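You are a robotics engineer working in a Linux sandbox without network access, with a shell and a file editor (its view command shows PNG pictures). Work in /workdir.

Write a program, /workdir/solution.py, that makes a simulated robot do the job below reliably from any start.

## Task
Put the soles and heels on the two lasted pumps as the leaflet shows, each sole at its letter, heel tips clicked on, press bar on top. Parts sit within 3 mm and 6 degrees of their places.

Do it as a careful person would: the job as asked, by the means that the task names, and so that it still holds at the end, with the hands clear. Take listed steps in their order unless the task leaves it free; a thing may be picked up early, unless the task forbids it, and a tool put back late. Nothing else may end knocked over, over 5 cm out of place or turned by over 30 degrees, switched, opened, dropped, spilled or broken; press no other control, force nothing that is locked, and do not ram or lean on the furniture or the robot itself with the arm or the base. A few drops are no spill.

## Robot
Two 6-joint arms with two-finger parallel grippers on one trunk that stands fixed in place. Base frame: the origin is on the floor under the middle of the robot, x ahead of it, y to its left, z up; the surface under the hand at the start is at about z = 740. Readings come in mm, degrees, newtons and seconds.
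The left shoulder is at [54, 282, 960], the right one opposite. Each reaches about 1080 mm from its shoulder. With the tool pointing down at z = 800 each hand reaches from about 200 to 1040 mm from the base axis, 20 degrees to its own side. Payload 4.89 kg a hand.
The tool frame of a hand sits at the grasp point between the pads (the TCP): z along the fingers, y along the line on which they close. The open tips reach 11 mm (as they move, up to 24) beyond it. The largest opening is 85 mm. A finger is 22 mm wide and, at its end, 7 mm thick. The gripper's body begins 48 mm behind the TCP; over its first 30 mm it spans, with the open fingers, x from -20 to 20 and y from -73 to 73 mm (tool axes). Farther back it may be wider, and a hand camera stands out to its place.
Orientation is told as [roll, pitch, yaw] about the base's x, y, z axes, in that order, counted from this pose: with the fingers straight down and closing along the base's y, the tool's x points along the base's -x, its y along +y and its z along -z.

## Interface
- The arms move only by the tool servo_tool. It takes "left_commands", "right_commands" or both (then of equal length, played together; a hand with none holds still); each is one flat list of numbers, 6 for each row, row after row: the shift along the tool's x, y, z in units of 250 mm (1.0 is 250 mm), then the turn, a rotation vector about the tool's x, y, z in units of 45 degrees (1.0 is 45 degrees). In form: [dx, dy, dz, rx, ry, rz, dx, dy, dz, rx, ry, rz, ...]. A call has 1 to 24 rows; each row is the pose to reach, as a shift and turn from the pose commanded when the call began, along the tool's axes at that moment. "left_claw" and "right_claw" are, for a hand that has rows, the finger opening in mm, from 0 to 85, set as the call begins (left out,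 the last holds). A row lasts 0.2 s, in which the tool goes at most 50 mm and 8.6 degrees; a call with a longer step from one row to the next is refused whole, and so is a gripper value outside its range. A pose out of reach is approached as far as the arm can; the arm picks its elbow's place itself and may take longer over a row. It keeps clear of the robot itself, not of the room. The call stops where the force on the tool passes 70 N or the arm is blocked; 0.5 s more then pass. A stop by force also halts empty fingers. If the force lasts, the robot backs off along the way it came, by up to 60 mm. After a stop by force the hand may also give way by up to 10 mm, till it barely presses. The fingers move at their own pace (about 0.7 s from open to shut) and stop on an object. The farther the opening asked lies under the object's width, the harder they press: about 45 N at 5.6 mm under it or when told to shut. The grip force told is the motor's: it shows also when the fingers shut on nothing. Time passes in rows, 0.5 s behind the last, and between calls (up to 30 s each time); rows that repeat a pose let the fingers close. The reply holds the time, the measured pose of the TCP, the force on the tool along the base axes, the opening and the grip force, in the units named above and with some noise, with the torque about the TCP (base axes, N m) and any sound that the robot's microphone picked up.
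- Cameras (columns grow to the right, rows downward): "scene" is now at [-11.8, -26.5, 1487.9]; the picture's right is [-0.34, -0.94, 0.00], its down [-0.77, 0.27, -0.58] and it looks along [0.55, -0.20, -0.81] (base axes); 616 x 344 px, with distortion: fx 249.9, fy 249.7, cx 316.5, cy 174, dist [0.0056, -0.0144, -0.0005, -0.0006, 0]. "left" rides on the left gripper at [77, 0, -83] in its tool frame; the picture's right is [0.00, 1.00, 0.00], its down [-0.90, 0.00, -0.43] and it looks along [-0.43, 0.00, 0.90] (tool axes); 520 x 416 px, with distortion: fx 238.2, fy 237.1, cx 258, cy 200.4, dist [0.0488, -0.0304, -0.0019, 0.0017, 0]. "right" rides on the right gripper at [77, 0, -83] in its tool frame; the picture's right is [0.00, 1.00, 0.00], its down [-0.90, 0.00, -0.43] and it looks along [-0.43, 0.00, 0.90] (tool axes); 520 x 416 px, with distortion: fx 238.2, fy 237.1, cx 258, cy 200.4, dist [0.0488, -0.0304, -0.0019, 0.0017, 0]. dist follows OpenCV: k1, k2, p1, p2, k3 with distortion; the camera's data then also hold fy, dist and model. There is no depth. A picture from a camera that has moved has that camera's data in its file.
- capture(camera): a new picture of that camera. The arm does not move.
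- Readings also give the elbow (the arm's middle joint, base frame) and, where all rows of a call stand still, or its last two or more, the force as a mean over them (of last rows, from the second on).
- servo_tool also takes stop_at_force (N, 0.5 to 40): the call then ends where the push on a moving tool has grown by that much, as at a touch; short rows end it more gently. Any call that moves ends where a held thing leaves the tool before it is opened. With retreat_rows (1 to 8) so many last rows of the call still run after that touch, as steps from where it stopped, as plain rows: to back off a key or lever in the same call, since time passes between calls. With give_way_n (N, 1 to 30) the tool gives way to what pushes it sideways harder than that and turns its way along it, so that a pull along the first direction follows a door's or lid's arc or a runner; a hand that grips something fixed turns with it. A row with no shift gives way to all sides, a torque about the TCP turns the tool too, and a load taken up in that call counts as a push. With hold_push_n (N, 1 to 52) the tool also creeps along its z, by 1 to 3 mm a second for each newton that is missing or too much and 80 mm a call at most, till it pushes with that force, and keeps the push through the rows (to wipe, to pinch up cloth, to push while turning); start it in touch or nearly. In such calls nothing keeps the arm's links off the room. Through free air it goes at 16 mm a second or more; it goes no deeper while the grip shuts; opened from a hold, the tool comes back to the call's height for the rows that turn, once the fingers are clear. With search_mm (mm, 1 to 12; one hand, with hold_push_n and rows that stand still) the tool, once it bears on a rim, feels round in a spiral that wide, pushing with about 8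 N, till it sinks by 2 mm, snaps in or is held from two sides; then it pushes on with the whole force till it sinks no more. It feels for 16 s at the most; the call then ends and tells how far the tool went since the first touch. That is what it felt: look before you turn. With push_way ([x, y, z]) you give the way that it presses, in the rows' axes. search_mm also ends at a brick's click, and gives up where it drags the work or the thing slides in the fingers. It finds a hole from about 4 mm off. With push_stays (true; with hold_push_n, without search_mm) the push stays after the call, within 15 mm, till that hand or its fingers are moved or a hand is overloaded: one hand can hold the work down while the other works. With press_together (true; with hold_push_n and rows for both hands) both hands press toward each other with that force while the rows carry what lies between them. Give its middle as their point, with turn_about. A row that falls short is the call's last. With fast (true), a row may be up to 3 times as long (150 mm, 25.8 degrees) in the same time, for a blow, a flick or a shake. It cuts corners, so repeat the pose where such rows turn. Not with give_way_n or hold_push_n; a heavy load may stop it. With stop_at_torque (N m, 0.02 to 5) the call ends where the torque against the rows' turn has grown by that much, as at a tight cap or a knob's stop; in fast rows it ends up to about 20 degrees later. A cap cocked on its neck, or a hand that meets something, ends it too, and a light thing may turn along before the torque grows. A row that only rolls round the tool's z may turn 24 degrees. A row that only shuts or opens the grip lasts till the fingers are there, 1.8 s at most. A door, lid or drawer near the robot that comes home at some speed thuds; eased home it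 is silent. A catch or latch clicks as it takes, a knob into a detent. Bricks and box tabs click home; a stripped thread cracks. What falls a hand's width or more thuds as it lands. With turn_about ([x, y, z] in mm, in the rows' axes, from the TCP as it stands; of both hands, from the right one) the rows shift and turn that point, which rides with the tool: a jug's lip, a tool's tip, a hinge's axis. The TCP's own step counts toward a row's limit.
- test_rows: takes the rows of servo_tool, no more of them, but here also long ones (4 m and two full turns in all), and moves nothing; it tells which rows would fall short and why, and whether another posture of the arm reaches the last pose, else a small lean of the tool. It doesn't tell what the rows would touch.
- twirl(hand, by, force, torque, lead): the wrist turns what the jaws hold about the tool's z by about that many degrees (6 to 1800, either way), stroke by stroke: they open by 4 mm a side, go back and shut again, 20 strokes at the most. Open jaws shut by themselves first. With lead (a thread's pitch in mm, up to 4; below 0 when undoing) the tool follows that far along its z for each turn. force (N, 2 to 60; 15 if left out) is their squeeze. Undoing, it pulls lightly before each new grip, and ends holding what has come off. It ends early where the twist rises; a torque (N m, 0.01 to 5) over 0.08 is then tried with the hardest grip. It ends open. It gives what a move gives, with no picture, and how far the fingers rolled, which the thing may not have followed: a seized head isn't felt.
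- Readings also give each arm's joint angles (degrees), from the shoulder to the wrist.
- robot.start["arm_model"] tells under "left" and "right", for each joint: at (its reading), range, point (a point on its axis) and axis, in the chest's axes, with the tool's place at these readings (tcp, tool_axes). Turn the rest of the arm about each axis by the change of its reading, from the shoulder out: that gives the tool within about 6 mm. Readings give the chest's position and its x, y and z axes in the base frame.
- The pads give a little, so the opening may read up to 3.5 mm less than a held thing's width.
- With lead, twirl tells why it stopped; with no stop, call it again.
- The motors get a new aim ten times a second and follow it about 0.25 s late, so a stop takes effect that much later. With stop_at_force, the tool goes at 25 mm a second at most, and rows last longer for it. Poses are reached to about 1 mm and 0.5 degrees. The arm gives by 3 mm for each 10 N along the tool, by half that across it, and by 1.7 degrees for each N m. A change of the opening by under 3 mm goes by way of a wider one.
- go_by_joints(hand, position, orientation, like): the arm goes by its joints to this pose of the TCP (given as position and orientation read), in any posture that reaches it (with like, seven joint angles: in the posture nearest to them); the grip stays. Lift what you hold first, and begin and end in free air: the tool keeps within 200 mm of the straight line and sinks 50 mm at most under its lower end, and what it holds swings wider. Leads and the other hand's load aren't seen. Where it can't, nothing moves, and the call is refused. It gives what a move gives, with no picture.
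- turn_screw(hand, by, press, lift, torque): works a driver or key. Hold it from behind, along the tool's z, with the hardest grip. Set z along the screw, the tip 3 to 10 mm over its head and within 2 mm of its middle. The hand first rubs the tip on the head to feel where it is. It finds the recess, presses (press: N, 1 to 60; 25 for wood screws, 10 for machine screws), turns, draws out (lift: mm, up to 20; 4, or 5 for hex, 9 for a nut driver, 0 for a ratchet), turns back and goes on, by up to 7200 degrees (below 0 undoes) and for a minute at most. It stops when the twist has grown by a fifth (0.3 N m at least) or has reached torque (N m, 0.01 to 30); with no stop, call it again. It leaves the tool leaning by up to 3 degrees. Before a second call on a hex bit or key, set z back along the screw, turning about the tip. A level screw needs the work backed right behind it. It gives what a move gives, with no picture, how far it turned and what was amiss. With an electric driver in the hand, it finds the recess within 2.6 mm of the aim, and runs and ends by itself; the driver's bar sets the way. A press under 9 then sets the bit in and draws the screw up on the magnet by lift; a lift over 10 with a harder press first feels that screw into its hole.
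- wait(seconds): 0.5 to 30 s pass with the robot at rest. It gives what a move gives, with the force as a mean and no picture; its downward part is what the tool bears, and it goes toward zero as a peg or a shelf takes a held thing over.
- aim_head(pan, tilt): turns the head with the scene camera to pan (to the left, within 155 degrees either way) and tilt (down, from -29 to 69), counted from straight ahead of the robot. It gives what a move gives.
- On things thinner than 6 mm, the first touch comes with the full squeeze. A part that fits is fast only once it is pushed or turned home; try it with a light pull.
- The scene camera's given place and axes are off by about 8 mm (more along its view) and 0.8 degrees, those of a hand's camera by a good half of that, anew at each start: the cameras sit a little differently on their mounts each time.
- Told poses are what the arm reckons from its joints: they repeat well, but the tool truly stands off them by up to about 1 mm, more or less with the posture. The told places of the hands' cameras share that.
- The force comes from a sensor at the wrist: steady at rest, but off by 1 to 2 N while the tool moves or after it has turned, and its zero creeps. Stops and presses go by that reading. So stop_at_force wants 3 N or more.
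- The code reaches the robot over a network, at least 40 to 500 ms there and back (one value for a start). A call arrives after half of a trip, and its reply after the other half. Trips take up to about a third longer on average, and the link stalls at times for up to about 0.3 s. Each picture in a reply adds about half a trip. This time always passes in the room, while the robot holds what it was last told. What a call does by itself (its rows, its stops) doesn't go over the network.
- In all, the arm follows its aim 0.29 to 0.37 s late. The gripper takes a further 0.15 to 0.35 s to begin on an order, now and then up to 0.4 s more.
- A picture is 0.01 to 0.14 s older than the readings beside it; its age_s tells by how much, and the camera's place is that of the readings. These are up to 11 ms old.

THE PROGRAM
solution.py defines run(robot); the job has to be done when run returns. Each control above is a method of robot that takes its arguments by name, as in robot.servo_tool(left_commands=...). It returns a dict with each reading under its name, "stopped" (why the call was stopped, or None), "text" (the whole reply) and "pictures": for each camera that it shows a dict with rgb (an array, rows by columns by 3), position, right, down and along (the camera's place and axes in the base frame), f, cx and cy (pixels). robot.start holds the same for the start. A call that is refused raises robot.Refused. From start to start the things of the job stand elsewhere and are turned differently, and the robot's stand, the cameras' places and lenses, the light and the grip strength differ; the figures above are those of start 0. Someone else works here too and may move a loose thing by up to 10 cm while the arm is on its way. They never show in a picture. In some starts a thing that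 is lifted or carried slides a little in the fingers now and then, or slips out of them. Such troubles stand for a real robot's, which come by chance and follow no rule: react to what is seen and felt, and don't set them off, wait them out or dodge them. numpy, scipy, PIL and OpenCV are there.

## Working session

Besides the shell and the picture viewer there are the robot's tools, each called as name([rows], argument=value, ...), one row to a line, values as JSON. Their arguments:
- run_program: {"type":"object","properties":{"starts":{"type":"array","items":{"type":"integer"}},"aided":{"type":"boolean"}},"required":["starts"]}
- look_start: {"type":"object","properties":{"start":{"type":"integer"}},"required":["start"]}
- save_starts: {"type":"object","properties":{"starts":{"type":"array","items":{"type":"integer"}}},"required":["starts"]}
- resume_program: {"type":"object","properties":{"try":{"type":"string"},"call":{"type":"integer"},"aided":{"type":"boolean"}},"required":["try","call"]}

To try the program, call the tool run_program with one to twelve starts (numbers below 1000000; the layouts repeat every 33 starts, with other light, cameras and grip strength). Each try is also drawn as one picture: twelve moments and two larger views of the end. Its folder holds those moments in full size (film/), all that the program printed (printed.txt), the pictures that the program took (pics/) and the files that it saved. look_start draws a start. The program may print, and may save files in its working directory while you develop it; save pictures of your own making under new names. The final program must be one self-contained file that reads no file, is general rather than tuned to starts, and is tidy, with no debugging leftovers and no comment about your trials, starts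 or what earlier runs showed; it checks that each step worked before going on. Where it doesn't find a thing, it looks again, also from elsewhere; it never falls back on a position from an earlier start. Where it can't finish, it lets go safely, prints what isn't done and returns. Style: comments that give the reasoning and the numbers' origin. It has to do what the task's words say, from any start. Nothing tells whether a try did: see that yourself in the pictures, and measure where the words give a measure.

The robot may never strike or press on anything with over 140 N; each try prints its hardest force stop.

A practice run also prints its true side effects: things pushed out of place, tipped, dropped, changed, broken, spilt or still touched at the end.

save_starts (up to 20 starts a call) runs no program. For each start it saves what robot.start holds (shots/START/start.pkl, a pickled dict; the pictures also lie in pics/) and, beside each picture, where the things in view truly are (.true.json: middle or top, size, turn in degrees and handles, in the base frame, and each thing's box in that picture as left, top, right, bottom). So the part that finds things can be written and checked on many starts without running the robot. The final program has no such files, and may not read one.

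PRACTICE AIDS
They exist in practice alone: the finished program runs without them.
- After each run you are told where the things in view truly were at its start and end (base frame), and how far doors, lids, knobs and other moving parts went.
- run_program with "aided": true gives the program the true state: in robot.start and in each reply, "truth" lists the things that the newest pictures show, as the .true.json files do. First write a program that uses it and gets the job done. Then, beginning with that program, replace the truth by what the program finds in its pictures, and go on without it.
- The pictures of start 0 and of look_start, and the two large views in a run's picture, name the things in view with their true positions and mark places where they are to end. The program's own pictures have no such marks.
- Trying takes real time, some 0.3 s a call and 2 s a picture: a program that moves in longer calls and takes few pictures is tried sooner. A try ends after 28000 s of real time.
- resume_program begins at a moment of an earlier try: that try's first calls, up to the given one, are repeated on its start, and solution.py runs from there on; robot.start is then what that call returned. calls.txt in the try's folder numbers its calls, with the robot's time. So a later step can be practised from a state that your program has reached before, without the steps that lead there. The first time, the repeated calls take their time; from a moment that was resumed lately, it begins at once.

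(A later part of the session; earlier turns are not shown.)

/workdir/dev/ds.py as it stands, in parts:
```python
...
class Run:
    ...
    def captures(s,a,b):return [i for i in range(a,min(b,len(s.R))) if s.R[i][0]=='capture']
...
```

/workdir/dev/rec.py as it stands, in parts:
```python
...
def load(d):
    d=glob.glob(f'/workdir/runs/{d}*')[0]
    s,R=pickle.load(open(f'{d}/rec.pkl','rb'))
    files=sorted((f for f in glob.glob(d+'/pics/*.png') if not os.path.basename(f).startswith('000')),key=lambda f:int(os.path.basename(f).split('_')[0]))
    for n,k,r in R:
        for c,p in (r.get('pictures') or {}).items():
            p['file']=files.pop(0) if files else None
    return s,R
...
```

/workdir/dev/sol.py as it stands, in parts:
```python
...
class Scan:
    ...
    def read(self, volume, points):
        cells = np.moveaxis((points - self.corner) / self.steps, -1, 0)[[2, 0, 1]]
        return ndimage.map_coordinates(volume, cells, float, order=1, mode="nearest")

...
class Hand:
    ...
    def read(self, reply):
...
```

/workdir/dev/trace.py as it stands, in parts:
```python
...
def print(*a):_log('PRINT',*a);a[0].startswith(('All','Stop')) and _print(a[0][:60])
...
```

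View /workdir/runs/042_start371/film.png

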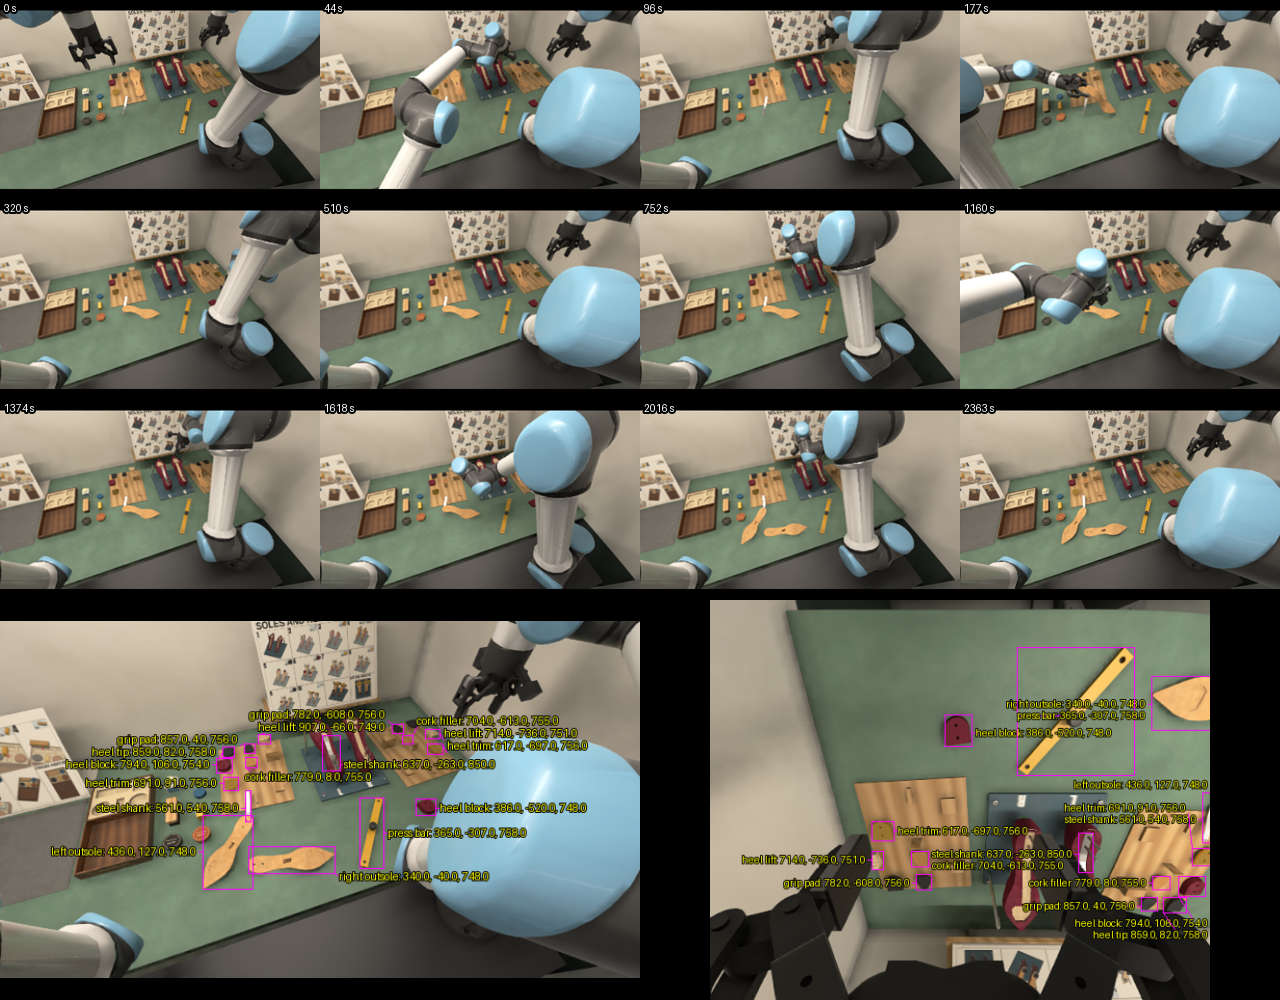

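```bash
cd /workdir && grep ' survey ' runs/042_start371/log.txt | while read l; do echo "$l" | tr '|' '\n' | grep -i "shank\|survey" | tr '\n' '|' | cut -c1-220; echo; done; cat dev/ds.py; python - <<'E'
import pickle
s,R=pickle.load(open('/workdir/runs/042_start371/rec.pkl','rb'))
last=None
for i,(n,k,c) in enumerate(R):
    for t in c.get('truth') or []:
        if t['name']=='steel shank' and t['centre'][1]>-200:
            key=(tuple(round(x) for x in t['centre']),t.get('yaw'),t.get('tilt'))
            if key!=last: print(i,key,t.get('size')); last=key
E
```

```text
53 survey jig plate 1.00(661 -320 744)h0 t0 | steel shank 0.97(446 -644 754)h-17 t18 | steel shank 0.95(559 47 758)h-21 t9 |

196 survey jig plate 1.00(661 -320 744)h0 t0 | steel shank 0.41(884 53 757)h86 t13|

252 survey jig plate 1.00(661 -320 744)h0 t0 | steel shank 0.48(894 19 761)h-92 t15|

300 survey jig plate 1.00(661 -320 744)h0 t0 | steel shank 0.65(884 44 759)h86 t9|

340 survey jig plate 1.00(661 -320 744)h0 t0 | steel shank 0.43(558 49 757)h-20 t8|

395 survey jig plate 1.00(661 -320 744)h0 t0 | steel shank 0.41(559 49 757)h-19 t8|

446 survey jig plate 1.00(661 -320 744)h0 t0 | steel shank 0.70(815 -393 768)h-148 t18|

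524 survey jig plate 1.00(661 -320 744)h0 t0 | steel shank 0.47(842 -110 755)h-5 t24|

582 survey jig plate 1.00(661 -320 744)h0 t0 | steel shank 0.47(885 -20 751)h98 t140|

634 survey jig plate 1.00(661 -320 744)h0 t0 | steel shank 0.54(881 16 763)h-92 t13|

751 survey jig plate 1.00(661 -320 744)h0 t0 | steel shank 0.45(383 -26 763)h92 t52|

805 survey jig plate 1.00(661 -320 744)h0 t0 | steel shank 0.42(382 -27 757)h93 t58|

"""Run(d): pictures and logged looks of a recorded run, with the current sources"""
import sys,re,os,pickle,glob;sys.path.insert(0,'/workdir/dev')
import rec,sol
from viz import *
np.set_printoptions(precision=2,suppress=True,linewidth=170)
K={k.name:k for k in STOCK};_J=Jig();sol.Jig=lambda:_J
class Run:
    def __init__(s,d):
        s.d=d;s.start,s.R=rec.load(d);s.W=W=Cobbler(s);s.log=open(f'/workdir/runs/{d}/log.txt').read().split('\n')
        s.H={h.name:h for h in W.hands};fn=f'/workdir/runs/{d}/cal.pkl'
        n=int(next(l for l in s.log if ' jig ' in l).split()[0])
        if not os.path.exists(fn):
            W.jig_pose=spot_jig(Picture(s.start['pictures']['scene']),W.jig,shift(600,0,835),560,8)[0]
            for h in W.hands:
                pose,_=calibrate(h,[s.pic(i) for i in s.captures(0,n) if s.R[i][1]['camera']==h.name],W.jig,W.jig_pose)
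                if h is W.right:W.jig_pose=pose
                h.correct(apply(W.jig_pose,W.jig.centre)-apply(pose,W.jig.centre))
            for i in s.captures(n,n+28):s.pic(i)
            pickle.dump((W.jig_pose,[(h.mount_error,h.offset,h.greens) for h in W.hands]),open(fn,'wb'))
        W.jig_pose,C=pickle.load(open(fn,'rb'))
        for h,c in zip(W.hands,C):h.mount_error,h.offset,h.greens=c
    def captures(s,a,b):return [i for i in range(a,min(b,len(s.R))) if s.R[i][0]=='capture']
    def pic(s,i):
        h=s.H[s.R[i][1]['camera']];j=i
        while s.R[j][0]!='servo_tool':j-=1
        h.read(s.R[j][2]);p=dict(s.R[i][2]['pictures'][h.name]);p['rgb']=cv2.imread(p['file'])[...,::-1].copy()
        return Picture(p,h)
    def truth(s,i,name):return [t for t in s.R[i][2].get('truth') or [] if t['name']==name]
    def looks(s):
        """(call, 'close'|'inspect', kind, step, capture indices, line)"""
        steps={x.name:x for x in leaflet()};prev=0;st=leaflet()[0]
        for l in s.log:
            w=l.split()
            if len(w)<2 or not w[0].isdigit():continue
            n=int(w[0])
            if w[1]=='STEP':st=steps[' '.join(w[2:-1])]
            if w[1]=='inspect':yield n,'inspect',st.kind,st,s.captures(prev,n),l
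            if w[1]=='close' and w[3]!='None':yield n,'close',K[w[3]+' '+w[4]],st,s.captures(prev,n),l
            prev=n
def runs(*prefixes):
    for p in prefixes:
        for d in sorted(glob.glob(f'/workdir/runs/{p}*/log.txt')):yield Run(d.split('/')[-2])
def nums(l):return [[float(x) for x in g.split()] for g in re.findall(r'\(([-\d. ]+)\)',l)]
0 ((559, 47, 756), -111.0, 8) [14.0, 142.0, 36.0]
69 ((559, 49, 756), -110.0, 8) [14.0, 142.0, 36.0]
684 ((561, 54, 758), -102.0, 0) [14.0, 142.0, 36.0]
```

```bash
cd /workdir && cat src/e_scan.py; cat runs/038_start371/printed.txt
```

```text
# ------------------------------------------------------------------------------------------------
# Finding things on the bench
# ------------------------------------------------------------------------------------------------

class Scan:
    """Edges and colours of several pictures, thrown onto level planes over a part of the bench.

    A real edge falls on the same spot from every view in the plane of its own height, so a shape
    is looked for by summing along its rim through these planes.
    """
    CELL, LAYER, LAYERS = 2.0, 6.0, 10

    def __init__(self, place, pictures, low, high, kinds, floor=BENCH):
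        self.pictures, self.floor = pictures, floor
        self.masks = [picture.past_shoes(place.jig, place.jig_pose) if floor == BENCH else picture.free
                      for picture in pictures]
        self.corner = np.r_[low[:2], floor + 3]
        self.steps = np.array([self.CELL, self.CELL, self.LAYER])
        self.size = np.r_[np.ceil(np.subtract(high[:2], low[:2]) / self.CELL), self.LAYERS].astype(int)
        self.grid = np.float32(np.moveaxis(np.indices(self.size[:2]), 0, -1) * self.CELL + self.corner[:2])
        self.seen = np.zeros((self.LAYERS, *self.size[:2]), np.float32)
        self.edges = np.zeros((2, *self.seen.shape), np.float32)
        self.tints = {colour: np.zeros(self.seen.shape, np.float16)
                      for colour in {"green"} | {guise.colour for kind in kinds for guise in kind.guises}}
        for picture, mask in zip(pictures, self.masks):
            self.add(picture, mask)
        self.indoors = place.jig.room_distance(apply(inverse(place.jig_pose), np.insert(self.grid, 2, BENCH, -1))) > 2
        share = self.indoors / (self.seen + 0.01)
        self.edges *= share
        for colour, tint in self.tints.items():
            self.tints[colour] = np.uint8(tint * share * 100 + 0.5)  # per cent, to save memory

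    def add(self, picture, mask):
        eye = picture.pose[:3, 3]
        height = eye[2] - BENCH
        first, last = (np.clip((eye[:2] + side * 1.4 * height - self.corner[:2]) / self.CELL, 0, self.size[:2])
                       .astype(int) for side in (-1, 1))
        if np.any(last - first < 5):
            return
        window = np.s_[first[0]:last[0], first[1]:last[1]]
        smooth = cv2.GaussianBlur(picture.opponent, (0, 0), 170 / height)
        likenesses = [picture.likeness(colour) for colour in self.tints]
        steep = np.float32((300 / height) / (1 + np.sum((self.grid[window] - eye[:2]) ** 2, -1) / height ** 2) ** 3)
        for layer in range(self.LAYERS):
            plane = np.insert(self.grid[window], 2, self.corner[2] + layer * self.LAYER, -1)
            pixels = np.float32(picture.project(plane))
            plan = sample(smooth, pixels)
            dx, dy = (cv2.Sobel(plan, cv2.CV_32F, *order, scale=1 / 8) for order in ((0, 1), (1, 0)))
            # Twice the edge's angle, so that it doesn't matter which side is the lighter one.
            doubled = [product @ np.ones(3, np.float32) for product in (dx * dx - dy * dy, 2 * dx * dy)]
            strongest = cv2.dilate(np.hypot(*doubled), np.ones((3, 3))) + 3.5 ** 2
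            weight = sample(np.float32(mask), pixels) * steep
            shares = [1] + [d / strongest for d in doubled] + [sample(likeness, pixels) for likeness in likenesses]
            for total, share in zip([self.seen, *self.edges, *self.tints.values()], shares):
                total[layer][window] += weight * share

    def read(self, volume, points):
        cells = np.moveaxis((points - self.corner) / self.steps, -1, 0)[[2, 0, 1]]
        return ndimage.map_coordinates(volume, cells, float, order=1, mode="nearest")

    def score(self, kind, poses):
        """How well each pose's rim lies on edges and its face on the kind's colour."""
        edges = np.vstack([thinned(kind.rim, 48), thinned(kind.marks, 12)])
        rim, face = apply_each(poses, edges[:, 0]), apply_each(poses, thinned(kind.face, 24))
        along = apply_each(poses, edges[:, 1]) - poses[:, None, :3, 3]
        doubled = 2 * np.arctan2(along[..., 0], -along[..., 1])
        on_edges = self.read(self.edges[0], rim) * np.cos(doubled) + self.read(self.edges[1], rim) * np.sin(doubled)
        return on_edges.mean(1) * (0.4 + 0.006 * self.read(self.tints[kind.colour], face).mean(1))

    def sweep(self, kind):
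        """Try every place, heading and rest in 4 mm steps. Gives scores with poses, the best first."""
        bins = np.float32(np.arange(8) * np.pi / 4)
        pad = int(1.5 * kind.radius / 4) + 2
        maps = [[np.int16(cv2.dilate(np.maximum(cos * np.cos(a) + sin * np.sin(a), 0), np.ones((3, 3)))[::2, ::2] * 500)
                 for a in bins] + [np.int16(tint[::2, ::2]) * 5]
                for cos, sin, tint in zip(*self.edges, self.tints[kind.colour])]
        maps = np.pad(maps, [(0, 0), (0, 0), (pad, pad), (pad, pad)])
        rows, columns = np.array(maps.shape[2:]) - 2 * pad

        def mean(points, channels):
            total = np.zeros((rows, columns), np.int16)
            cells = np.round((points - [0, 0, 3]) / [4, 4, self.LAYER]).astype(int) + [pad, pad, 0]
            for (i, j, layer), channel in zip(cells.tolist(), channels):
                total += maps[min(max(layer, 0), self.LAYERS - 1), channel, i:i + rows, j:j + columns]
            return total * np.float32(0.002 / len(points))

        rim, face, found = thinned(kind.rim, 28), thinned(kind.face, 12), []
        for rest, lowest in itertools.product(kind.rests, (0,) if kind.colour == "board" else (0, 7, 14)):
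            for heading in np.linspace(0, 360, int(kind.radius * 1.2), endpoint=False):
                pose = flat([0, 0, lowest - apply(rest, kind.skin)[:, 2].min()], heading) @ rest
                pose[:2, 3] -= apply(pose, kind.centre)[:2]
                along = rim[:, 1] @ pose[:2, :3].T
                points, ways = apply(pose, rim[:, 0]), np.arctan2(along[:, 0], -along[:, 1]) * 8 / np.pi
                ways = np.round(ways).astype(int) % 8
                # Both sides have to match, or any straight edge would get half the score.
                scores = np.sqrt(mean(points[:14], ways[:14]) * mean(points[14:], ways[14:]))
                scores *= 0.4 + 0.6 * mean(apply(pose, face), itertools.repeat(8))
                for _ in range(2):
                    _, best, _, (j, i) = cv2.minMaxLoc(scores)
                    found.append((best, shift(*self.corner[:2] + [4 * i, 4 * j], self.floor) @ pose))
                    cv2.circle(scores, (j, i), 6, 0, -1)
        return sorted(found, key=lambda item: -item[0])

    def polish(self, kind, pose):
        """Climb to the best score nearby, with ever smaller random changes of all six coordinates."""
        random = np.random.default_rng(0)
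        half = (kind.body.high - kind.body.low) / 2
        usual = np.r_[2, 2, 3, np.degrees([2.5 / half[1], 3.5 / half[0], 2.5 / half[0]])]
        if kind.colour == "board":
            usual[2:5] = 0
        for size in (1.3, 1, 1, 0.7, 0.5, 0.35, 0.25):
            steps = random.normal(size=(120, 6)) * usual * size * (random.random((120, 6)) < 0.6)
            steps[0] = 0
            poses = np.tile(np.eye(4), (len(steps), 1, 1))
            poses[:, :3, :3] = Rotation.from_rotvec(steps[:, 3:], degrees=True).as_matrix()
            poses[:, :3, 3] = steps[:, :3] + kind.centre - poses[:, :3, :3] @ kind.centre
            poses = pose @ poses
            poses[:, 2, 3] = np.maximum(poses[:, 2, 3], self.floor - (poses[:, 2, :3] @ kind.skin.T).min(1))
            scores = self.score(kind, poses)
            pose = poses[scores.argmax()]
        return scores.max(), pose

    def verify(self, kind, pose, tilt=10):
        """Fit the shape to the pictures that show it best, and rate it by edges, marks and colour."""
        face = apply(pose, kind.face)
        ratings = [picture.shows(picture.project(face), mask).mean() * unit(picture.pose[:3, 3] - face[0])[2]
                   / np.linalg.norm(picture.pose[:3, 3] - face[0]) for picture, mask in zip(self.pictures, self.masks)]
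        best = [i for i in np.argsort(ratings)[::-1][:5] if ratings[i] >= 0.3 * max(ratings)]
        pictures, masks = [self.pictures[i] for i in best], [self.masks[i] for i in best]
        spread = (10, 10, 0.5, 0.1, 0.1, 10) if kind.colour == "board" else (10, 10, 10, tilt, tilt, 10)
        pose, merit = fit(kind, pose, pictures, (3, 2, 1.5, 1.5), spread, masks)
        if len(kind.marks):
            merit *= 0.6 + 0.4 * min(support(kind.marks, pose, pictures, masks) / 0.7, 1)
        if kind is TIP and support(np.vstack(hole_rims(TIP.body.high[2])), pose, pictures, masks) > 0.4:
            merit *= 0.7  # its sockets show, so it is on its back
        colour = self.read(self.tints[kind.colour], apply(pose, kind.face)).mean() / 100
        sunk = self.floor - apply(pose, kind.skin)[:, 2].min()  # a flatter look-alike fits only there
        return Thing(kind, pose, merit * min(0.3 + colour, 1) * np.interp(sunk, (3, 10), (1, 0.7)))

    def candidates(self, kind, places=4):
        return sorted((thing for guise in kind.guises for thing in self.sightings(guise, places)),
                      key=lambda thing: -thing.merit)

    def sightings(self, kind, places):
        """The likeliest few places of the kind, each with its rival ways of lying there."""
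        groups = []
        for score, pose in self.sweep(kind):
            if score < 0.25:
                break
            group = next((g for g in groups if gap(g[0][1], pose, kind.centre)[0] < 0.6 * kind.radius), None)
            if group is None and len(groups) < places:
                groups.append([(score, pose)])
            elif group and len(group) < 8 and score > 0.75 * group[0][0]:
                apart = np.array([np.abs(apply(p - pose, kind.skin)).max() for _, p in group])
                if apart.min() > 9 and np.sum(apart < 0.5 * kind.radius) < 3:
                    group.append((score, pose))
        found = []
        for group in groups:
            rivals = [self.polish(kind, pose) for _, pose in group]
            enough = max(0.15, 0.75 * max(score for score, _ in rivals))
            found += [self.verify(kind, pose) for score, pose in rivals if score >= enough]
        return found

    def clutter(self, known):
        """Whatever else hides the bench from all views, as boxes as high as it could be."""
        hidden = (self.tints["green"] < 15) & (self.seen > 0.3) & self.indoors
        for thing in known:
            plane = np.insert(self.grid, 2, thing.centre[2], -1)
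            hidden &= thing.kind.body.across(apply(inverse(thing.pose), plane)) > 10
        count, labels = cv2.connectedComponents(cv2.morphologyEx(np.uint8(hidden[0]), cv2.MORPH_OPEN, np.ones((7, 7))))
        heights, found = np.cumprod(hidden, 0).sum(0) * self.LAYER, []
        for cells in (labels == k for k in range(1, count)):
            middle, size, heading = cv2.minAreaRect(self.grid[cells])
            height = np.percentile(heights[cells], 80)
            outline = rectangle(-0.5, 0.5, -0.5, 0.5) * np.add(size, 4)
            box = Slab(outline, 0, height + 6 if height < self.LAYERS * self.LAYER else 110)
            found.append(Thing(Kind("clutter", None, [box], spacing=20), flat([*middle, BENCH], heading)))
        return found


All parts are on.
```

```bash
cd /workdir && cat src/c_work.py
```

```text
# ------------------------------------------------------------------------------------------------
# The work. A shoe's frame lies on its heel seat midway between the two pins, x toward the toe.
# ------------------------------------------------------------------------------------------------

BENCH = 740.0
SEAT = 95.0                # heel seat over the bench
SHOE_Y = 56.0              # each shoe's pins, from the jig's middle; +y is the one lettered L
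PINS, PIN_TOP = (-12.0, 12.0), 41.0
POCKET = np.array([163.2, 6.3])   # middle of the cork's and the pad's pocket on the left shoe
POST_Y, POST_TOP = 116.0, 70.0
RISE = 36.0                # forepart over the heel seat
RECESS = 3.0               # depth of the shank's groove and the cork's pocket
STEEL, LEATHER = 2.0, 3.0  # thickness of shank and outsole
FORESOLE = 2.0             # the outsole's raised forepart, with the pad's pocket in it


def arch(x):
    """Height of the shoe's bottom along its length; shank and outsole follow it."""
    t = np.clip((np.asarray(x) - 26.3) / 109.2, 0, 1)
    return RISE * t * t * (3 - 2 * t)


def heel_outline(back, front, half):
    a = np.linspace(0, np.pi / 2, 13)
    round_end = np.c_[back + 1.03 * half * (1 - np.cos(a) ** 0.87), half * np.sin(a) ** 0.87]
    return mirrored(np.vstack([round_end, [front, half]]))


def pad_outline(play=0.0):
    return mirrored([[-23 - play, 14 + 0.5 * play], [-15 - 0.3 * play, 20.4 + play],
                     [4 + 0.3 * play, 17.4 + play], [23 + play, 8 + 0.65 * play]])


def shank_outline():
    a = np.linspace(0, np.pi / 2, 5)
    return mirrored(np.vstack([np.c_[-15.2 - 5.6 * np.cos(a), 7 * np.sin(a)],
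                               np.c_[116.2 + 5.3 * np.cos(a), 7 * np.sin(a)][::-1]]))


SOLE_X = np.array([-27.5, -24, -19, -13, -5, 5, 16, 28, 42, 56, 68, 80, 90, 100, 112, 124, 134, 144,
                   156, 168, 180, 200, 218.8])
SOLE_INNER = np.array([9.4, 15.9, 20.6, 23.5, 25.8, 27.1, 26.4, 24.3, 22.4, 21.8, 19.9, 18.4, 18.3, 21.2,
                       25.7, 27.9, 29.7, 29.9, 28.1, 25.5, 20.5, 11.3, 2.8])
SOLE_OUTER = np.array([9.4, 15.9, 20.6, 23.5, 25.8, 27.1, 26.4, 24.3, 22.4, 21.6, 22.5, 23.9, 26.1, 30.8,
                       37.0, 40.6, 42.9, 43.0, 40.4, 36.3, 29.2, 15.2, 1.5])


def sole_outline(side):
    left, right = (SOLE_OUTER, SOLE_INNER)[::side]
    return np.vstack([[[-29.4, 0]], np.c_[SOLE_X, -right], np.c_[SOLE_X, left][::-1]])


def hole_rims(top, places=PINS, radius=2.83):
    return [Slab(circle(x, 0, radius), 0 if top else -4, top).edges(hollow=True)[0] for x in places]


class Kind:
    """A kind of thing: its solids, the edges that show in pictures, and its colour.

    `marks` are edges within the outline, such as holes, which tell one end from the other.
    `rests` are the rolls and pitches (toe down) at which the search for it begins; the first is
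    how it lies on the bare bench. Where it looks different once it has fallen over, it has further `guises`.
    """

    def __init__(self, name, colour, slabs, marks=(), rests=((0, 0),), spacing=2.5):
        self.name, self.colour, self.slabs = name, colour, slabs
        self.rests = [turn([0, pitch, 0]) @ turn([roll, 0, 0]) for roll, pitch in rests]
        self.guises = [self]
        body = self.body = slabs[0]
        self.rim, under = body.edges(spacing)
        self.marks = np.vstack([self.rim[:0], *marks])
        self.edges = np.vstack([self.rim, under, self.marks])
        self.centre = (body.low + body.high) / 2
        self.radius = float(np.max(body.high - body.low)) / 2
        self.face = body.face_points(max(np.sqrt(cv2.contourArea(np.float32(body.outline)) / 70), 4), 2.5)
        self.skin = np.vstack([self.rim[::2, 0], under[::2, 0]])


def on_edge(shank, side):
    """A shank on edge mirrors the bench in its faces; all that shows is its upper edge, a bright line."""
    guise = copy.copy(shank)
    guise.colour, guise.rests, guise.marks = "line", [turn([90 * side, 0, 0])], shank.marks[:0]
    upper = shank.edges[side * shank.edges[:, 0, 1] > 5]
    guise.face = (upper[:, 0] + upper[:, 4] / 2)[:len(upper) // 2]
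    upper[:, 0] += 0.5 * upper[:, 2]  # blur widens so thin a line
    upper[:, 4] *= 10
    guise.rim = guise.edges = upper
    return guise


def rolled(kind, roll):
    """The guise of a part that has fallen on its side or on its back."""
    guise = copy.copy(kind)
    guise.rests = [turn([roll, 0, 0]) @ rest for rest in kind.rests[:3]]
    if roll == 180:
        count = len(kind.rim)
        guise.rim, guise.marks = kind.edges[count:2 * count], np.vstack(hole_rims(0)) * [1, -1, -1]
        guise.edges = np.vstack([kind.edges[:2 * count], guise.marks])
        guise.face = np.c_[kind.face[:, :2], kind.body.bottom(kind.face[:, 0])]
    return guise


def outsole(name, side):
    body = Slab(sole_outline(side), arch, lambda x: arch(x) + LEATHER + FORESOLE * (x > 134))
    pocket = Slab(pad_outline(1.6) + POCKET * [1, side], RISE + LEATHER, RISE + LEATHER + FORESOLE)
    return Kind(name, "leather", [body], hole_rims(LEATHER) + [pocket.edges(4, hollow=True)[0]],
                ((0, 12.5), (0, 7), (0, 0), (30, 8), (-30, 8)), 4)


def heel_part(name, colour, foot, head, height, pierced=True):
    return Kind(name, colour, [Slab(heel_outline(*foot), 0, height, heel_outline(*head))],
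                hole_rims(height) if pierced else ())


def parts_board(side):
    """The board with its rests for the outsole and the shank, and the pedestals of the thin parts."""
    rests = [(-116, -76, -97, -65, 14), (44, 68, -105, -57, 49), (-144, -104, -2, 8, 14), (-9, -4, -11, 17, 50),
             (38, 62, -7, 13, 14), (116, 140, -7, 13, 14), (-56, -28, 69, 93, 14), (114, 140, 69, 93, 14)]
    slabs = [Slab(rectangle(x0, x1, *sorted((side * y0, side * y1))), 0, top) for x0, x1, y0, y1, top in rests]
    return Kind("parts board", "board", [Slab(rectangle(-162, 162, -122, 122), 0, 6)] + slabs,
                [slab.edges(5)[0] for slab in slabs[:4]], spacing=10)


SHANK = Kind("steel shank", "steel", [Slab(shank_outline(), arch, lambda x: arch(x) + STEEL)],
             hole_rims(STEEL), ((0, 20.5), (0, 13), (0, 0)))
CORK = Kind("cork filler", "cork", [Slab(pad_outline(), 0, 3)])
PAD = Kind("grip pad", "black", [Slab(pad_outline(), 0, 5)])
SOLES = {1: outsole("left outsole", 1), -1: outsole("right outsole", -1)}
BLOCK = heel_part("heel block", "maroon", (-28.1, 27.1, 25.5), (-25.6, 24.7, 23.0), 16)
TRIM = heel_part("heel trim", "brass", (-25.42, 24.72, 22.92), (-25.05, 24.35, 22.55), 4)
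LIFT = heel_part("heel lift", "pine", (-24.9, 24.4, 22.5), (-23.7, 23.1, 21.3), 12)
TIP = heel_part("heel tip", "black", (-23.6, 23.1, 21.1), (-23.2, 22.7, 20.7), 8, pierced=False)
KNOB = Slab(circle(0, 0, 11.5, 20), 10, 35)
BAR = Kind("press bar", "yellow", [Slab(rectangle(-130, 130, -12, 12), 0, 10), KNOB],
           hole_rims(10, (-POST_Y, POST_Y), 4.6) + [KNOB.edges(3)[0]], spacing=4)
BOARDS = {side: parts_board(side) for side in (1, -1)}
PLATE = Kind("jig plate", "blue", [Slab(rectangle(-62.2, 211.3, -128, 128), -SEAT, 8 - SEAT)]
             + [Slab(circle(x, y, 8), -SEAT, 14 - SEAT) for x in (-45, 195) for y in (-112, 112)], spacing=8)

SHANK.guises += [on_edge(SHANK, 1), on_edge(SHANK, -1)]
BAR.guises += [rolled(BAR, 90)]
for two_sided in (SHANK, *SOLES.values(), BLOCK, LIFT, TIP):
    two_sided.guises.append(rolled(two_sided, 180))
THIN = (CORK, PAD, TRIM)  # to the search, these are the same either way up

STOCK = {SHANK: 2, CORK: 2, SOLES[1]: 1, SOLES[-1]: 1, PAD: 2, BLOCK: 2, TRIM: 2, LIFT: 2, TIP: 2, BAR: 1}


class Step:
    """A part and its place in the jig's frame. `entry` is how high over it the part meets its guides."""

    def __init__(self, kind, side, height):
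        self.kind, self.side = kind, side
        self.pinned = kind not in (CORK, PAD)
        self.recess = {SHANK: RECESS, CORK: RECESS, PAD: FORESOLE}.get(kind, 0)
        x, y = POCKET if kind in (CORK, PAD, BAR) else (0, 0)
        self.places = [flat([x, side * (SHOE_Y + y), height], a) for a in ((90, -90) if kind is BAR else (0,))]
        self.entry = POST_TOP - height if kind is BAR else PIN_TOP - height if self.pinned else self.recess
        self.clear = self.entry + 30
        self.name = kind.name + {1: " on pump L", -1: " on pump R", 0: ""}[side]
        self.thing = self.goal = None  # once it has been put on
        self.moves = 0  # how often a part has first had to be moved or turned over


def leaflet():
    """The steps in the leaflet's order, with each part's height over the heel seat."""
    layers = [(SHANK, -RECESS), (CORK, RISE - RECESS), (None, 0), (PAD, RISE + LEATHER),
              (BLOCK, LEATHER), (TRIM, LEATHER + 16), (LIFT, LEATHER + 20), (TIP, LEATHER + 32)]
    return ([Step(kind or SOLES[side], side, height) for kind, height in layers for side in (1, -1)]
            + [Step(BAR, 0, RISE + LEATHER + 5)])


SURE = 0.65  # seen from near, a shape gets a merit of under 0.6 on the wrong thing, about 0.9 on the right one


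class Thing:
    def __init__(self, kind, pose, merit=1.0):
        self.kind, self.guise, self.pose, self.merit, self.fitted = kind.guises[0], kind, pose, merit, False
        self.centre = apply(pose, kind.centre)
        self.on_back = None  # whether a thin part lies the wrong way up, once that is known
        corners = apply(pose, [c for slab in kind.slabs for c in itertools.product(*zip(slab.low, slab.high))])
        self.low, self.high = corners.min(0), corners.max(0)

    def encloses(self, points, margin):
        return np.all((points > self.low - margin) & (points < self.high + margin), -1)

    def overlaps(self, other):
        """Whether the two can only be sightings of one and the same thing."""
        small, large = sorted((self, other), key=lambda thing: thing.kind.radius)
        stacked = abs(self.centre[2] - other.centre[2]) > self.kind.centre[2] + other.kind.centre[2] - 2
        if (small.kind.radius < 0.6 * large.kind.radius and small.merit > SURE
                or stacked and self.kind is not other.kind and min(self.merit, other.merit) > SURE):
            return False  # one lies on the other
        return max(np.mean(a.distance(apply(b.pose, b.kind.face)) < (9 if a.kind is b.kind else 3))
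                   for a, b in ((self, other), (other, self))) > 0.6

    def distance(self, points, reach=30):
        local = apply(inverse(self.pose), points)
        first, last = local.min(0) - reach, local.max(0) + reach
        return np.min([slab.distance(local) for slab in self.kind.slabs
                       if slab is self.kind.body or np.all(slab.low < last) and np.all(slab.high > first)], 0)


class Jig:
    """The plate with the two pumps, and the corner of the room that it is bolted into.

    Its frame lies midway between the two shoes' frames.
    """
    centre = np.array([75.0, 0.0, 0.0])

    def __init__(self):
        def last(x):
            return np.interp(x, [-29, 0, 50, 80, 110, 140, 170, 200, 219], [-55, -66, -65, -50, -28, -10, 2, 18, 30])

        self.shoes, self.rods, hollows = [], [], []
        for side in (1, -1):
            y = side * SHOE_Y
            self.shoes.append(Slab(sole_outline(side) * [1, 1.015] + [0, y], last, arch))
            hollows += [Slab(pad_outline(1.6) + POCKET * [1, side] + [0, y], RISE - RECESS, RISE),
                        Slab(rectangle(-22.7, 134.8, y - 9, y + 9), lambda x: arch(x) - RECESS, arch)]
            self.rods += [(x, y, 2.5, PIN_TOP) for x in PINS] + [(POCKET[0], side * POST_Y, 4, POST_TOP)]
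            self.rods += [(16, y, 14, -50), (156, side * 62, 10, 0)]  # the lasts' stands
        self.edges = np.vstack([rim for hollow in hollows for rim in hollow.edges(3.5, hollow=True)]
                               + [shoe.edges(8)[0] for shoe in self.shoes] + [PLATE.edges])
        self.pale = np.vstack([hollow.face_points(11, 2) for hollow in hollows])
        bottoms = np.vstack([shoe.face_points(11, 2) for shoe in self.shoes])
        self.maroon = bottoms[np.all([hollow.across(bottoms) > 2 for hollow in hollows], 0)]
        self.corner = np.array([-130.0, -200.0, -100.0])
        section = np.moveaxis(np.mgrid[0:1, 0:200, 0:125], 0, -1)[0] * 2.0 + self.corner
        self.field = np.array([np.float32(self.exact_distance(section + [2 * i, 0, 0])) for i in range(210)])

    def exact_distance(self, p):
        return np.min([shoe.distance(p) for shoe in self.shoes]
                      + [join_distances(np.hypot(p[..., 0] - x, p[..., 1] - y) - radius, p[..., 2] - top)
                         for x, y, radius, top in self.rods], 0)

    def distance(self, p):
        """Distance from the shoes, pins and posts, out of a table of 2 mm cells."""
        cell = (p - self.corner) / 2
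        kept = np.clip(cell, 0, np.array(self.field.shape) - 1)
        return (ndimage.map_coordinates(self.field, np.moveaxis(kept, -1, 0), order=1)
                + np.abs(cell - kept).max(-1) * 1.5)

    @staticmethod
    def room_distance(p):
        """Distance from the right wall, the back wall and the leaflet, which leans back on a ledge."""
        x, y, z = p[..., 0], p[..., 1], p[..., 2]
        slope = 0.893 * (252 - x) + 0.451 * (z - 35)
        front = np.maximum(slope, join_distances(250 - x, 20 - z))
        leaflet = join_distances(front, np.abs(y) - 225)
        return np.minimum(np.minimum(y + 480.5, 412.5 - x), leaflet)
```

```bash
cd /workdir && cat > dev/m1.py <<'E'
from ds import *
r=Run('042_start371')
ims=[]
for a,b in ((71,79),(135,142)):
    caps=r.captures(a,b);print(caps)
    for i in caps[-3:]:
        p=r.R[i][2]['pictures'][r.R[i][1]['camera']]
        ims.append(cv2.imread(p['file']))
cv2.imwrite('dev/a.png',np.vstack([np.hstack(ims[:3]),np.hstack(ims[3:6])]))
E
cd dev && OMP_NUM_THREADS=1 timeout 300 python -c "
import os;os.chdir('/workdir');import sys;sys.path.insert(0,'dev');exec(open('dev/m1.py').read())"; cd ..; cat src/j_handle.py
```

```text
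[74, 76, 78]
[137, 139, 141]
# ------------------------------------------------------------------------------------------------
# Taking, holding and laying down a part
# ------------------------------------------------------------------------------------------------

class Handler(Planner):
    def confirm(self, hand, thing):
        new = self.look_closely(hand, thing)
        self.things.remove(thing)
        if new is None:
            self.phantoms.append(thing)
            self.look_around(thing.centre)
            raise Setback("the %s is not where it was seen" % thing.kind.name)
        self.things.append(new)
        return new

    def neighbour(self, thing, points, reach):
        """The loose part, other than this one, that is nearest to the points, if it is within reach."""
        others = [(other.distance(points).min(), other) for other in self.things
                  if other.kind in STOCK and not other.fitted and other is not thing]
        return min(others + [(reach, None)], key=lambda other: other[0])[1]

    def plan(self, thing, step):
        """A grip that puts the part on or, if there is no good one, a grip to move it to open bench."""
        grip = step and self.best_grip(thing, step)
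        if not grip or grip.cost > 10:
            grip = self.best_grip(thing, limit=grip.cost - 7 if grip else 40) or grip
        for care in np.repeat((1, 0.5, 0), 4):  # in a tight spot, half a step or a millimetre decides
            grip = grip or self.best_grip(thing, None, 40, self.random.uniform(-1, 1, 3) * (10, 4, 5), care)
        return grip

    def hindrance(self, thing):
        """The nearest loose part, if it is only for loose parts that there is no room to grip this one."""
        cleared = copy.copy(self)
        cleared.things = [other for other in self.things if other.kind not in STOCK or other.fitted]
        return cleared.plan(thing, None) and self.neighbour(thing, apply(thing.pose, thing.kind.skin), 90)

    def right_side_up(self, thing, step):
        """Whether a thin part may go on as it lies. If not, moving it turns it over or brings it into view."""
        if thing.on_back is not False and step.moves > 5:
            print("%s: it may lie the wrong way up, but turning it hasn't helped" % step.name)
            thing.on_back = False
        elif thing.on_back is not False:
            thing.on_back = self.lies_on_back(thing)
        return thing.on_back is False

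    def take(self, thing, step, depth=0):
        """Take the part, or else what is in its way. Gives the grip; it has a goal if it is for the step.

        The hand that will take it looks at it first, since the two arms' errors differ.
        """
        face = apply(thing.pose, thing.kind.face)
        blocker = self.neighbour(thing, np.vstack([face + height * UP for height in (2, 4, 6)]), 0)
        looked = []
        while not blocker or depth > 1:
            grip = self.plan(thing, step)
            hand = grip.hand if grip else self.nearer_hand(apply(thing.pose, thing.kind.skin), 200)
            if hand not in looked:
                thing = self.confirm(hand, thing)
                looked.append(hand)
                if step and thing.kind in THIN and not self.right_side_up(thing, step):
                    step = None
            elif grip:
                if sum(np.linalg.norm(old.spot - thing.centre) < 15 for old in self.failed_grips) > 2:
                    self.rake(thing)
                self.pick(thing, grip)
                return grip
            else:
                blocker = self.hindrance(thing)
                if not blocker or depth > 1:
                    self.rake(thing)
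                    raise Setback("the fingers can't get at the " + thing.kind.name)
        return self.take(blocker, None, depth + 1)

    def rake(self, thing):
        """Slide a part away from a spot where it can't be gripped, if there is a way to, and begin anew."""
        hand, pose, stroke, on_top = self.best_stroke(thing)
        if not hand or self.on_shoes(thing):  # from the shoes it would fall
            return
        self.use(hand)
        self.move(hand, shift(15 * UP) @ pose, 0)
        if hand.feel(shift(-4 * on_top * UP) @ pose, 5, 2):
            if on_top:
                hand.push(6)
            pose = hand.pose if on_top else shift(UP) @ hand.pose
        hand.feel(shift(stroke) @ pose, 6 + 3 * on_top, 3, stroke)
        self.things.remove(thing)
        self.things.append(Thing(thing.guise, shift(0.85 * (hand.pose - pose)[:3, 3]) @ thing.pose))
        hand.play([*along(hand.pose, [-0.05 * stroke, 15 * UP])])
        raise Setback("the %s couldn't be gripped where it lay, and has been slid out" % thing.kind.name)

    def pick(self, thing, grip):
        hand, pose, name = grip.hand, thing.pose @ grip.tool, thing.kind.name
        above = shift(grip.way_in) @ pose
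        self.failed_grips.append(grip)  # until it has worked, or turned out not to be at fault
        self.use(hand)
        self.move(hand, above, grip.opening)
        if not any(max(gap(thing.pose, doubted)) < 3 for doubted in self.doubted):
            picture = hand.look()
            seen, share = fit(thing.guise, thing.pose, [picture], spread=(0.5, 0.5, 0.5, 1, 1, 1))
            if share < 0.3 or gap(seen, thing.pose, thing.kind.centre)[0] > 2.5:
                self.doubted.append(thing.pose)  # if a new look finds it there again, this view is just poor
                self.failed_grips.pop()
                raise Setback("the %s seems to have been moved" % name)
        if not hand.feel(shift(grip.way_in / 6) @ pose, 6, 4, -grip.way_in):
            hand.feel(pose, 6, 1.5, -grip.way_in)
        if gap(hand.pose, pose)[0] > 2.5:
            hand.play(hand.line(above))
            raise Setback("the fingers met something over the " + name)
        if grip.bite < 4:  # the fingers would ride over so low an edge, unless they brush what it lies on
            hand.feel(shift((grip.bite - 4.6) * UP) @ pose, 5)
        self.events.clear()
        hand.set_claw(grip.width - 10)
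        if not -4.5 < hand.opening - grip.width < 3 or self.lost(grip):
            hand.set_claw(grip.opening)
            hand.play(hand.line(above))
            raise Setback("the fingers did not close on the %s as they should" % name)
        self.things.remove(thing)
        hand.grip, grip.taken = grip, inverse(thing.pose) @ hand.pose
        hand.play([*along(hand.pose, grip.way_out[:1], 4), *along(hand.pose, grip.way_out, 15)[1:]])
        if self.lost(grip):
            raise Setback("the %s slipped out" % name)
        self.failed_grips.pop()

    def lost(self, grip):
        return grip.hand.opening < max(grip.width - 6, 0.3 * grip.width) or self.noticed("left the tool")

    def sight(self, grip):
        """See how the part sits in the fingers. Says whether it has slid by more than a trifle.

        One picture hardly tells the distance, so the fit is held to the pose in which the part was
        taken, but loosely in height, the way that its weight pulls it.
        """
        if self.lost(grip):
            raise Setback("the %s slipped out" % grip.kind.name)
        picture, tips = grip.hand.look(), apply(grip.taken, UP * finger_reach(grip.width))
        turns = [sign * turned for turned in (10 * grip.taken[:3, 1], 4 * UP) for sign in (1, -1)]
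        starts = [np.r_[0, 0, -sunk, 0, 0, 0] for sunk in (0, 5, 10)] + [np.r_[0, 0, 0, turned] for turned in turns]
        pose, share = max((fit(grip.kind, picture.tool @ inverse(grip.taken), [picture], (8, 6, 4, 3, 2, 1.5),
                               (0.5, 0.5, 3, 3, 3, 2), pivot=tips, start=start) for start in starts),
                          key=lambda trial: trial[1])
        if share < 0.5:
            raise Setback("the %s is not to be made out in the fingers" % grip.kind.name)
        before, grip.tool = grip.tool, inverse(pose) @ picture.tool
        distance, degrees = gap(inverse(before), inverse(grip.tool))
        return distance > 2 or degrees > 4

    @staticmethod
    def let_go(grip):
        hand = grip.hand
        hand.set_claw(max(grip.width, hand.opening) + 8)
        hand.grip = None
        if abs(hand.pose[2, 1]) > 0.7:  # one finger is under the part, and would tip it over on the way up
            hand.play(hand.line(hand.pose @ shift(0, 0, -grip.bite - 4), 4))
        hand.play([shift(height * UP) @ hand.pose for height in (2, 6, 14, 30, 45)])

    def lay_down(self, grip):
        grip.goal, thing = self.free_spot(grip)
        self.laid_down.append(thing)
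        self.move(grip.hand, grip.over(30))
        if not grip.hand.feel(grip.over(6), 5, 4):
            grip.hand.feel(grip.over(0), 5)
        self.let_go(grip)
        thing.on_back = None if grip.on_back else grip.on_back  # turning it over may have failed
        self.things.append(thing)

    def free_hands(self):
        """Lay down what a hand still holds, and look for what it has lost."""
        for hand in self.hands:
            if hand.grip and not self.lost(hand.grip):
                self.lay_down(hand.grip)
            if hand.grip:
                point, hand.grip = apply(hand.pose @ inverse(hand.grip.tool), hand.grip.kind.centre), None
                hand.set_claw(hand.claw)  # the loss may still be about to stop a call
                hand.rise(30, 10)
                self.look_around(point)
```

View /workdir/dev/a.png

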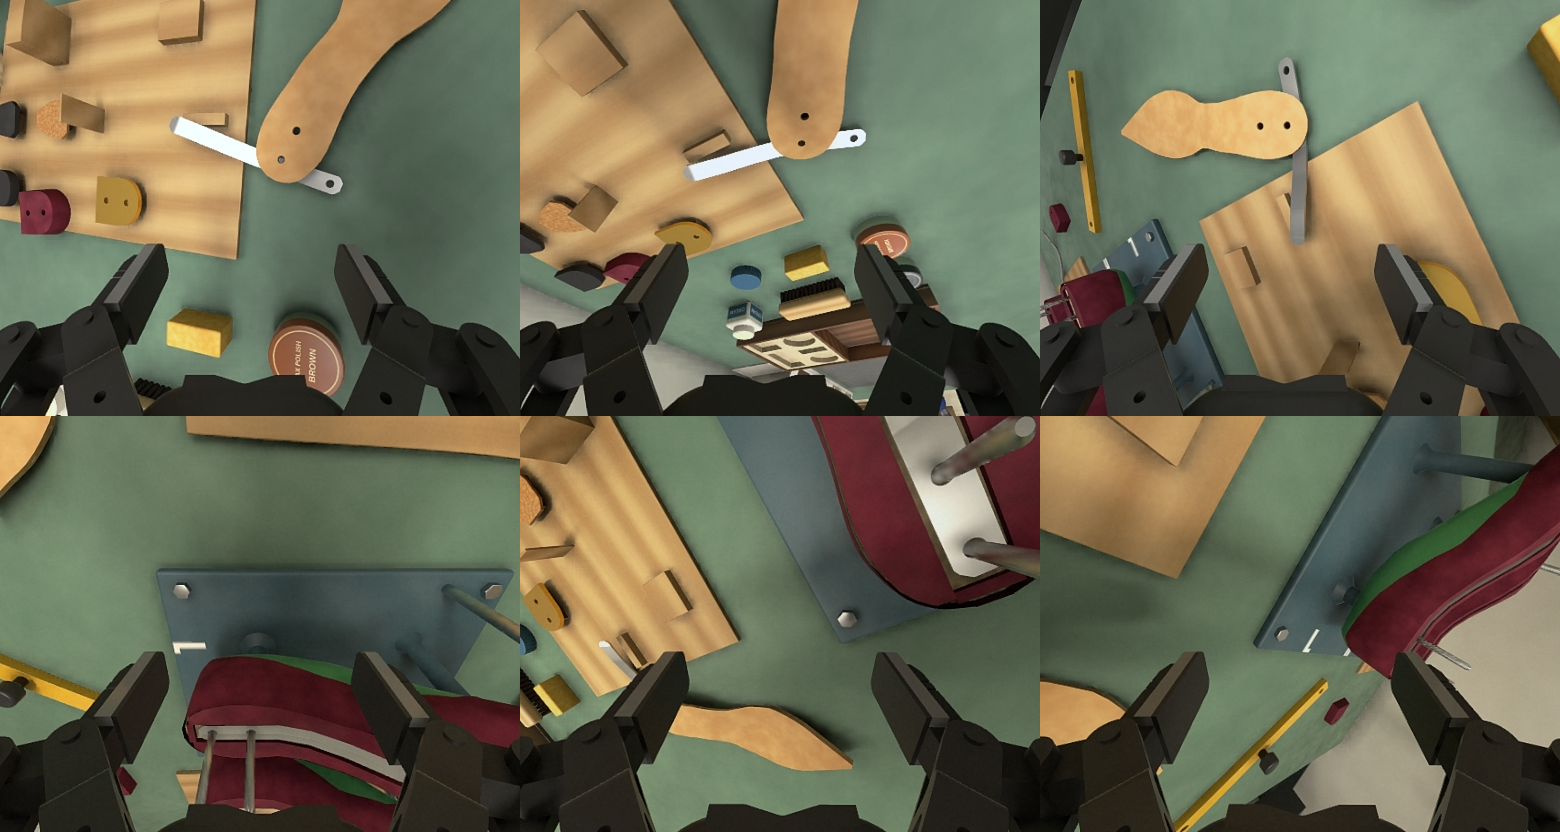

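```bash
cd /workdir; for s in 324 325 333; do echo == $s; grep -v ' play ' runs/042_start$s/log.txt | grep -i "outsole\|RAKE\|pick" | tail -42 | head -12 | cut -c1-200; done; python - <<'E'
import cv2,glob,numpy as np
ims=[]
for s in (324,325,333):
    fs=sorted(glob.glob(f'/workdir/runs/042_start{s}/pics/*.png'),key=lambda f:int(f.split('/')[-1].split('_')[0]))
    print(s,len(fs),fs[-3:])
    ims.append(np.hstack([cv2.imread(f) for f in fs[-3:]]))
cv2.imwrite('/workdir/dev/a.png',np.vstack(ims))
E
```

```text
== 324
245  RAKE
245 PRINT left outsole on pump L: the fingers can't get at the left outsole
249  close r left outsole 0.87(667 -61 769)h12 t57 true(-0.4 0.5 -0.3)y-10 t57
249  RAKE
249 PRINT left outsole on pump L: the fingers can't get at the left outsole
253  close r left outsole 0.86(667 -61 769)h12 t57 true(-0.3 0.4 -0.1)y-10 t57
253  RAKE
253 PRINT left outsole on pump L: the fingers can't get at the left outsole
257  close r left outsole 0.87(667 -62 769)h12 t57 true(-0.4 0.8 0.0)y-10 t57
257  RAKE
257 PRINT left outsole on pump L: the fingers can't get at the left outsole
261  close r left outsole 0.89(667 -62 769)h12 t57 true(-0.3 0.6 0.2)y-10 t57
== 325
337  RAKE
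337 PRINT right outsole on pump R: the fingers can't get at the right outsole
341  close r right outsole 0.92(767 -323 765)h3 t146 true(-0.4 -0.0 -1.2)y171 t145
341  RAKE
341 PRINT right outsole on pump R: the fingers can't get at the right outsole
345  close r right outsole 0.96(767 -323 764)h3 t145 true(-0.5 -0.0 -0.0)y171 t145
345  RAKE
345 PRINT right outsole on pump R: the fingers can't get at the right outsole
349  close r right outsole 0.86(767 -323 765)h3 t146 true(-0.1 0.1 -1.0)y171 t145
349  RAKE
349 PRINT right outsole on pump R: the fingers can't get at the right outsole
353  close r right outsole 0.94(767 -323 765)h3 t145 true(-0.5 0.1 -0.6)y171 t145
== 333
535  close r right outsole 0.85(652 -372 765)h2 t35 true(-0.2 -0.5 0.2)y6 t35
535  pick r c16.6 tip(66.1 3.6 4.4) z(0.07 0.51 -0.86) x(1.0 0.1 0.1) w37/47 drop None out(0 0 8)
544 PRINT right outsole on pump R: the fingers did not close on the right outsole as they should
549  close r right outsole 0.83(653 -370 764)h1 t35 true(0.4 -0.1 0.7)y5 t35
549  pick r c16.6 tip(85.3 -0.1 15.6) z(0.82 0.36 -0.45) x(-0.6 0.3 -0.8) w38/54 drop None out(0 0 8)
558 PRINT right outsole on pump R: the fingers did not close on the right outsole as they should
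563  close r right outsole 0.84(654 -370 765)h0 t35 true(0.2 -0.1 -0.1)y6 t35
563  RAKE
563  pick r c15.9 tip(81.3 1.5 12.7) z(0.80 0.41 -0.44) x(0.6 -0.3 0.7) w36/52 drop None out(0 0 45)
572 PRINT right outsole on pump R: the fingers did not close on the right outsole as they should
577  close r right outsole 0.83(653 -370 765)h0 t35 true(-0.3 -0.0 0.3)y6 t35
577  RAKE
324 96 ['/workdir/runs/042_start324/pics/341_right.png', '/workdir/runs/042_start324/pics/343_right.png', '/workdir/runs/042_start324/pics/345_right.png']
325 117 ['/workdir/runs/042_start325/pics/435_right.png', '/workdir/runs/042_start325/pics/438_right.png', '/workdir/runs/042_start325/pics/440_right.png']
333 152 ['/workdir/runs/042_start333/pics/724_right.png', '/workdir/runs/042_start333/pics/726_right.png', '/workdir/runs/042_start333/pics/730_right.png']
```

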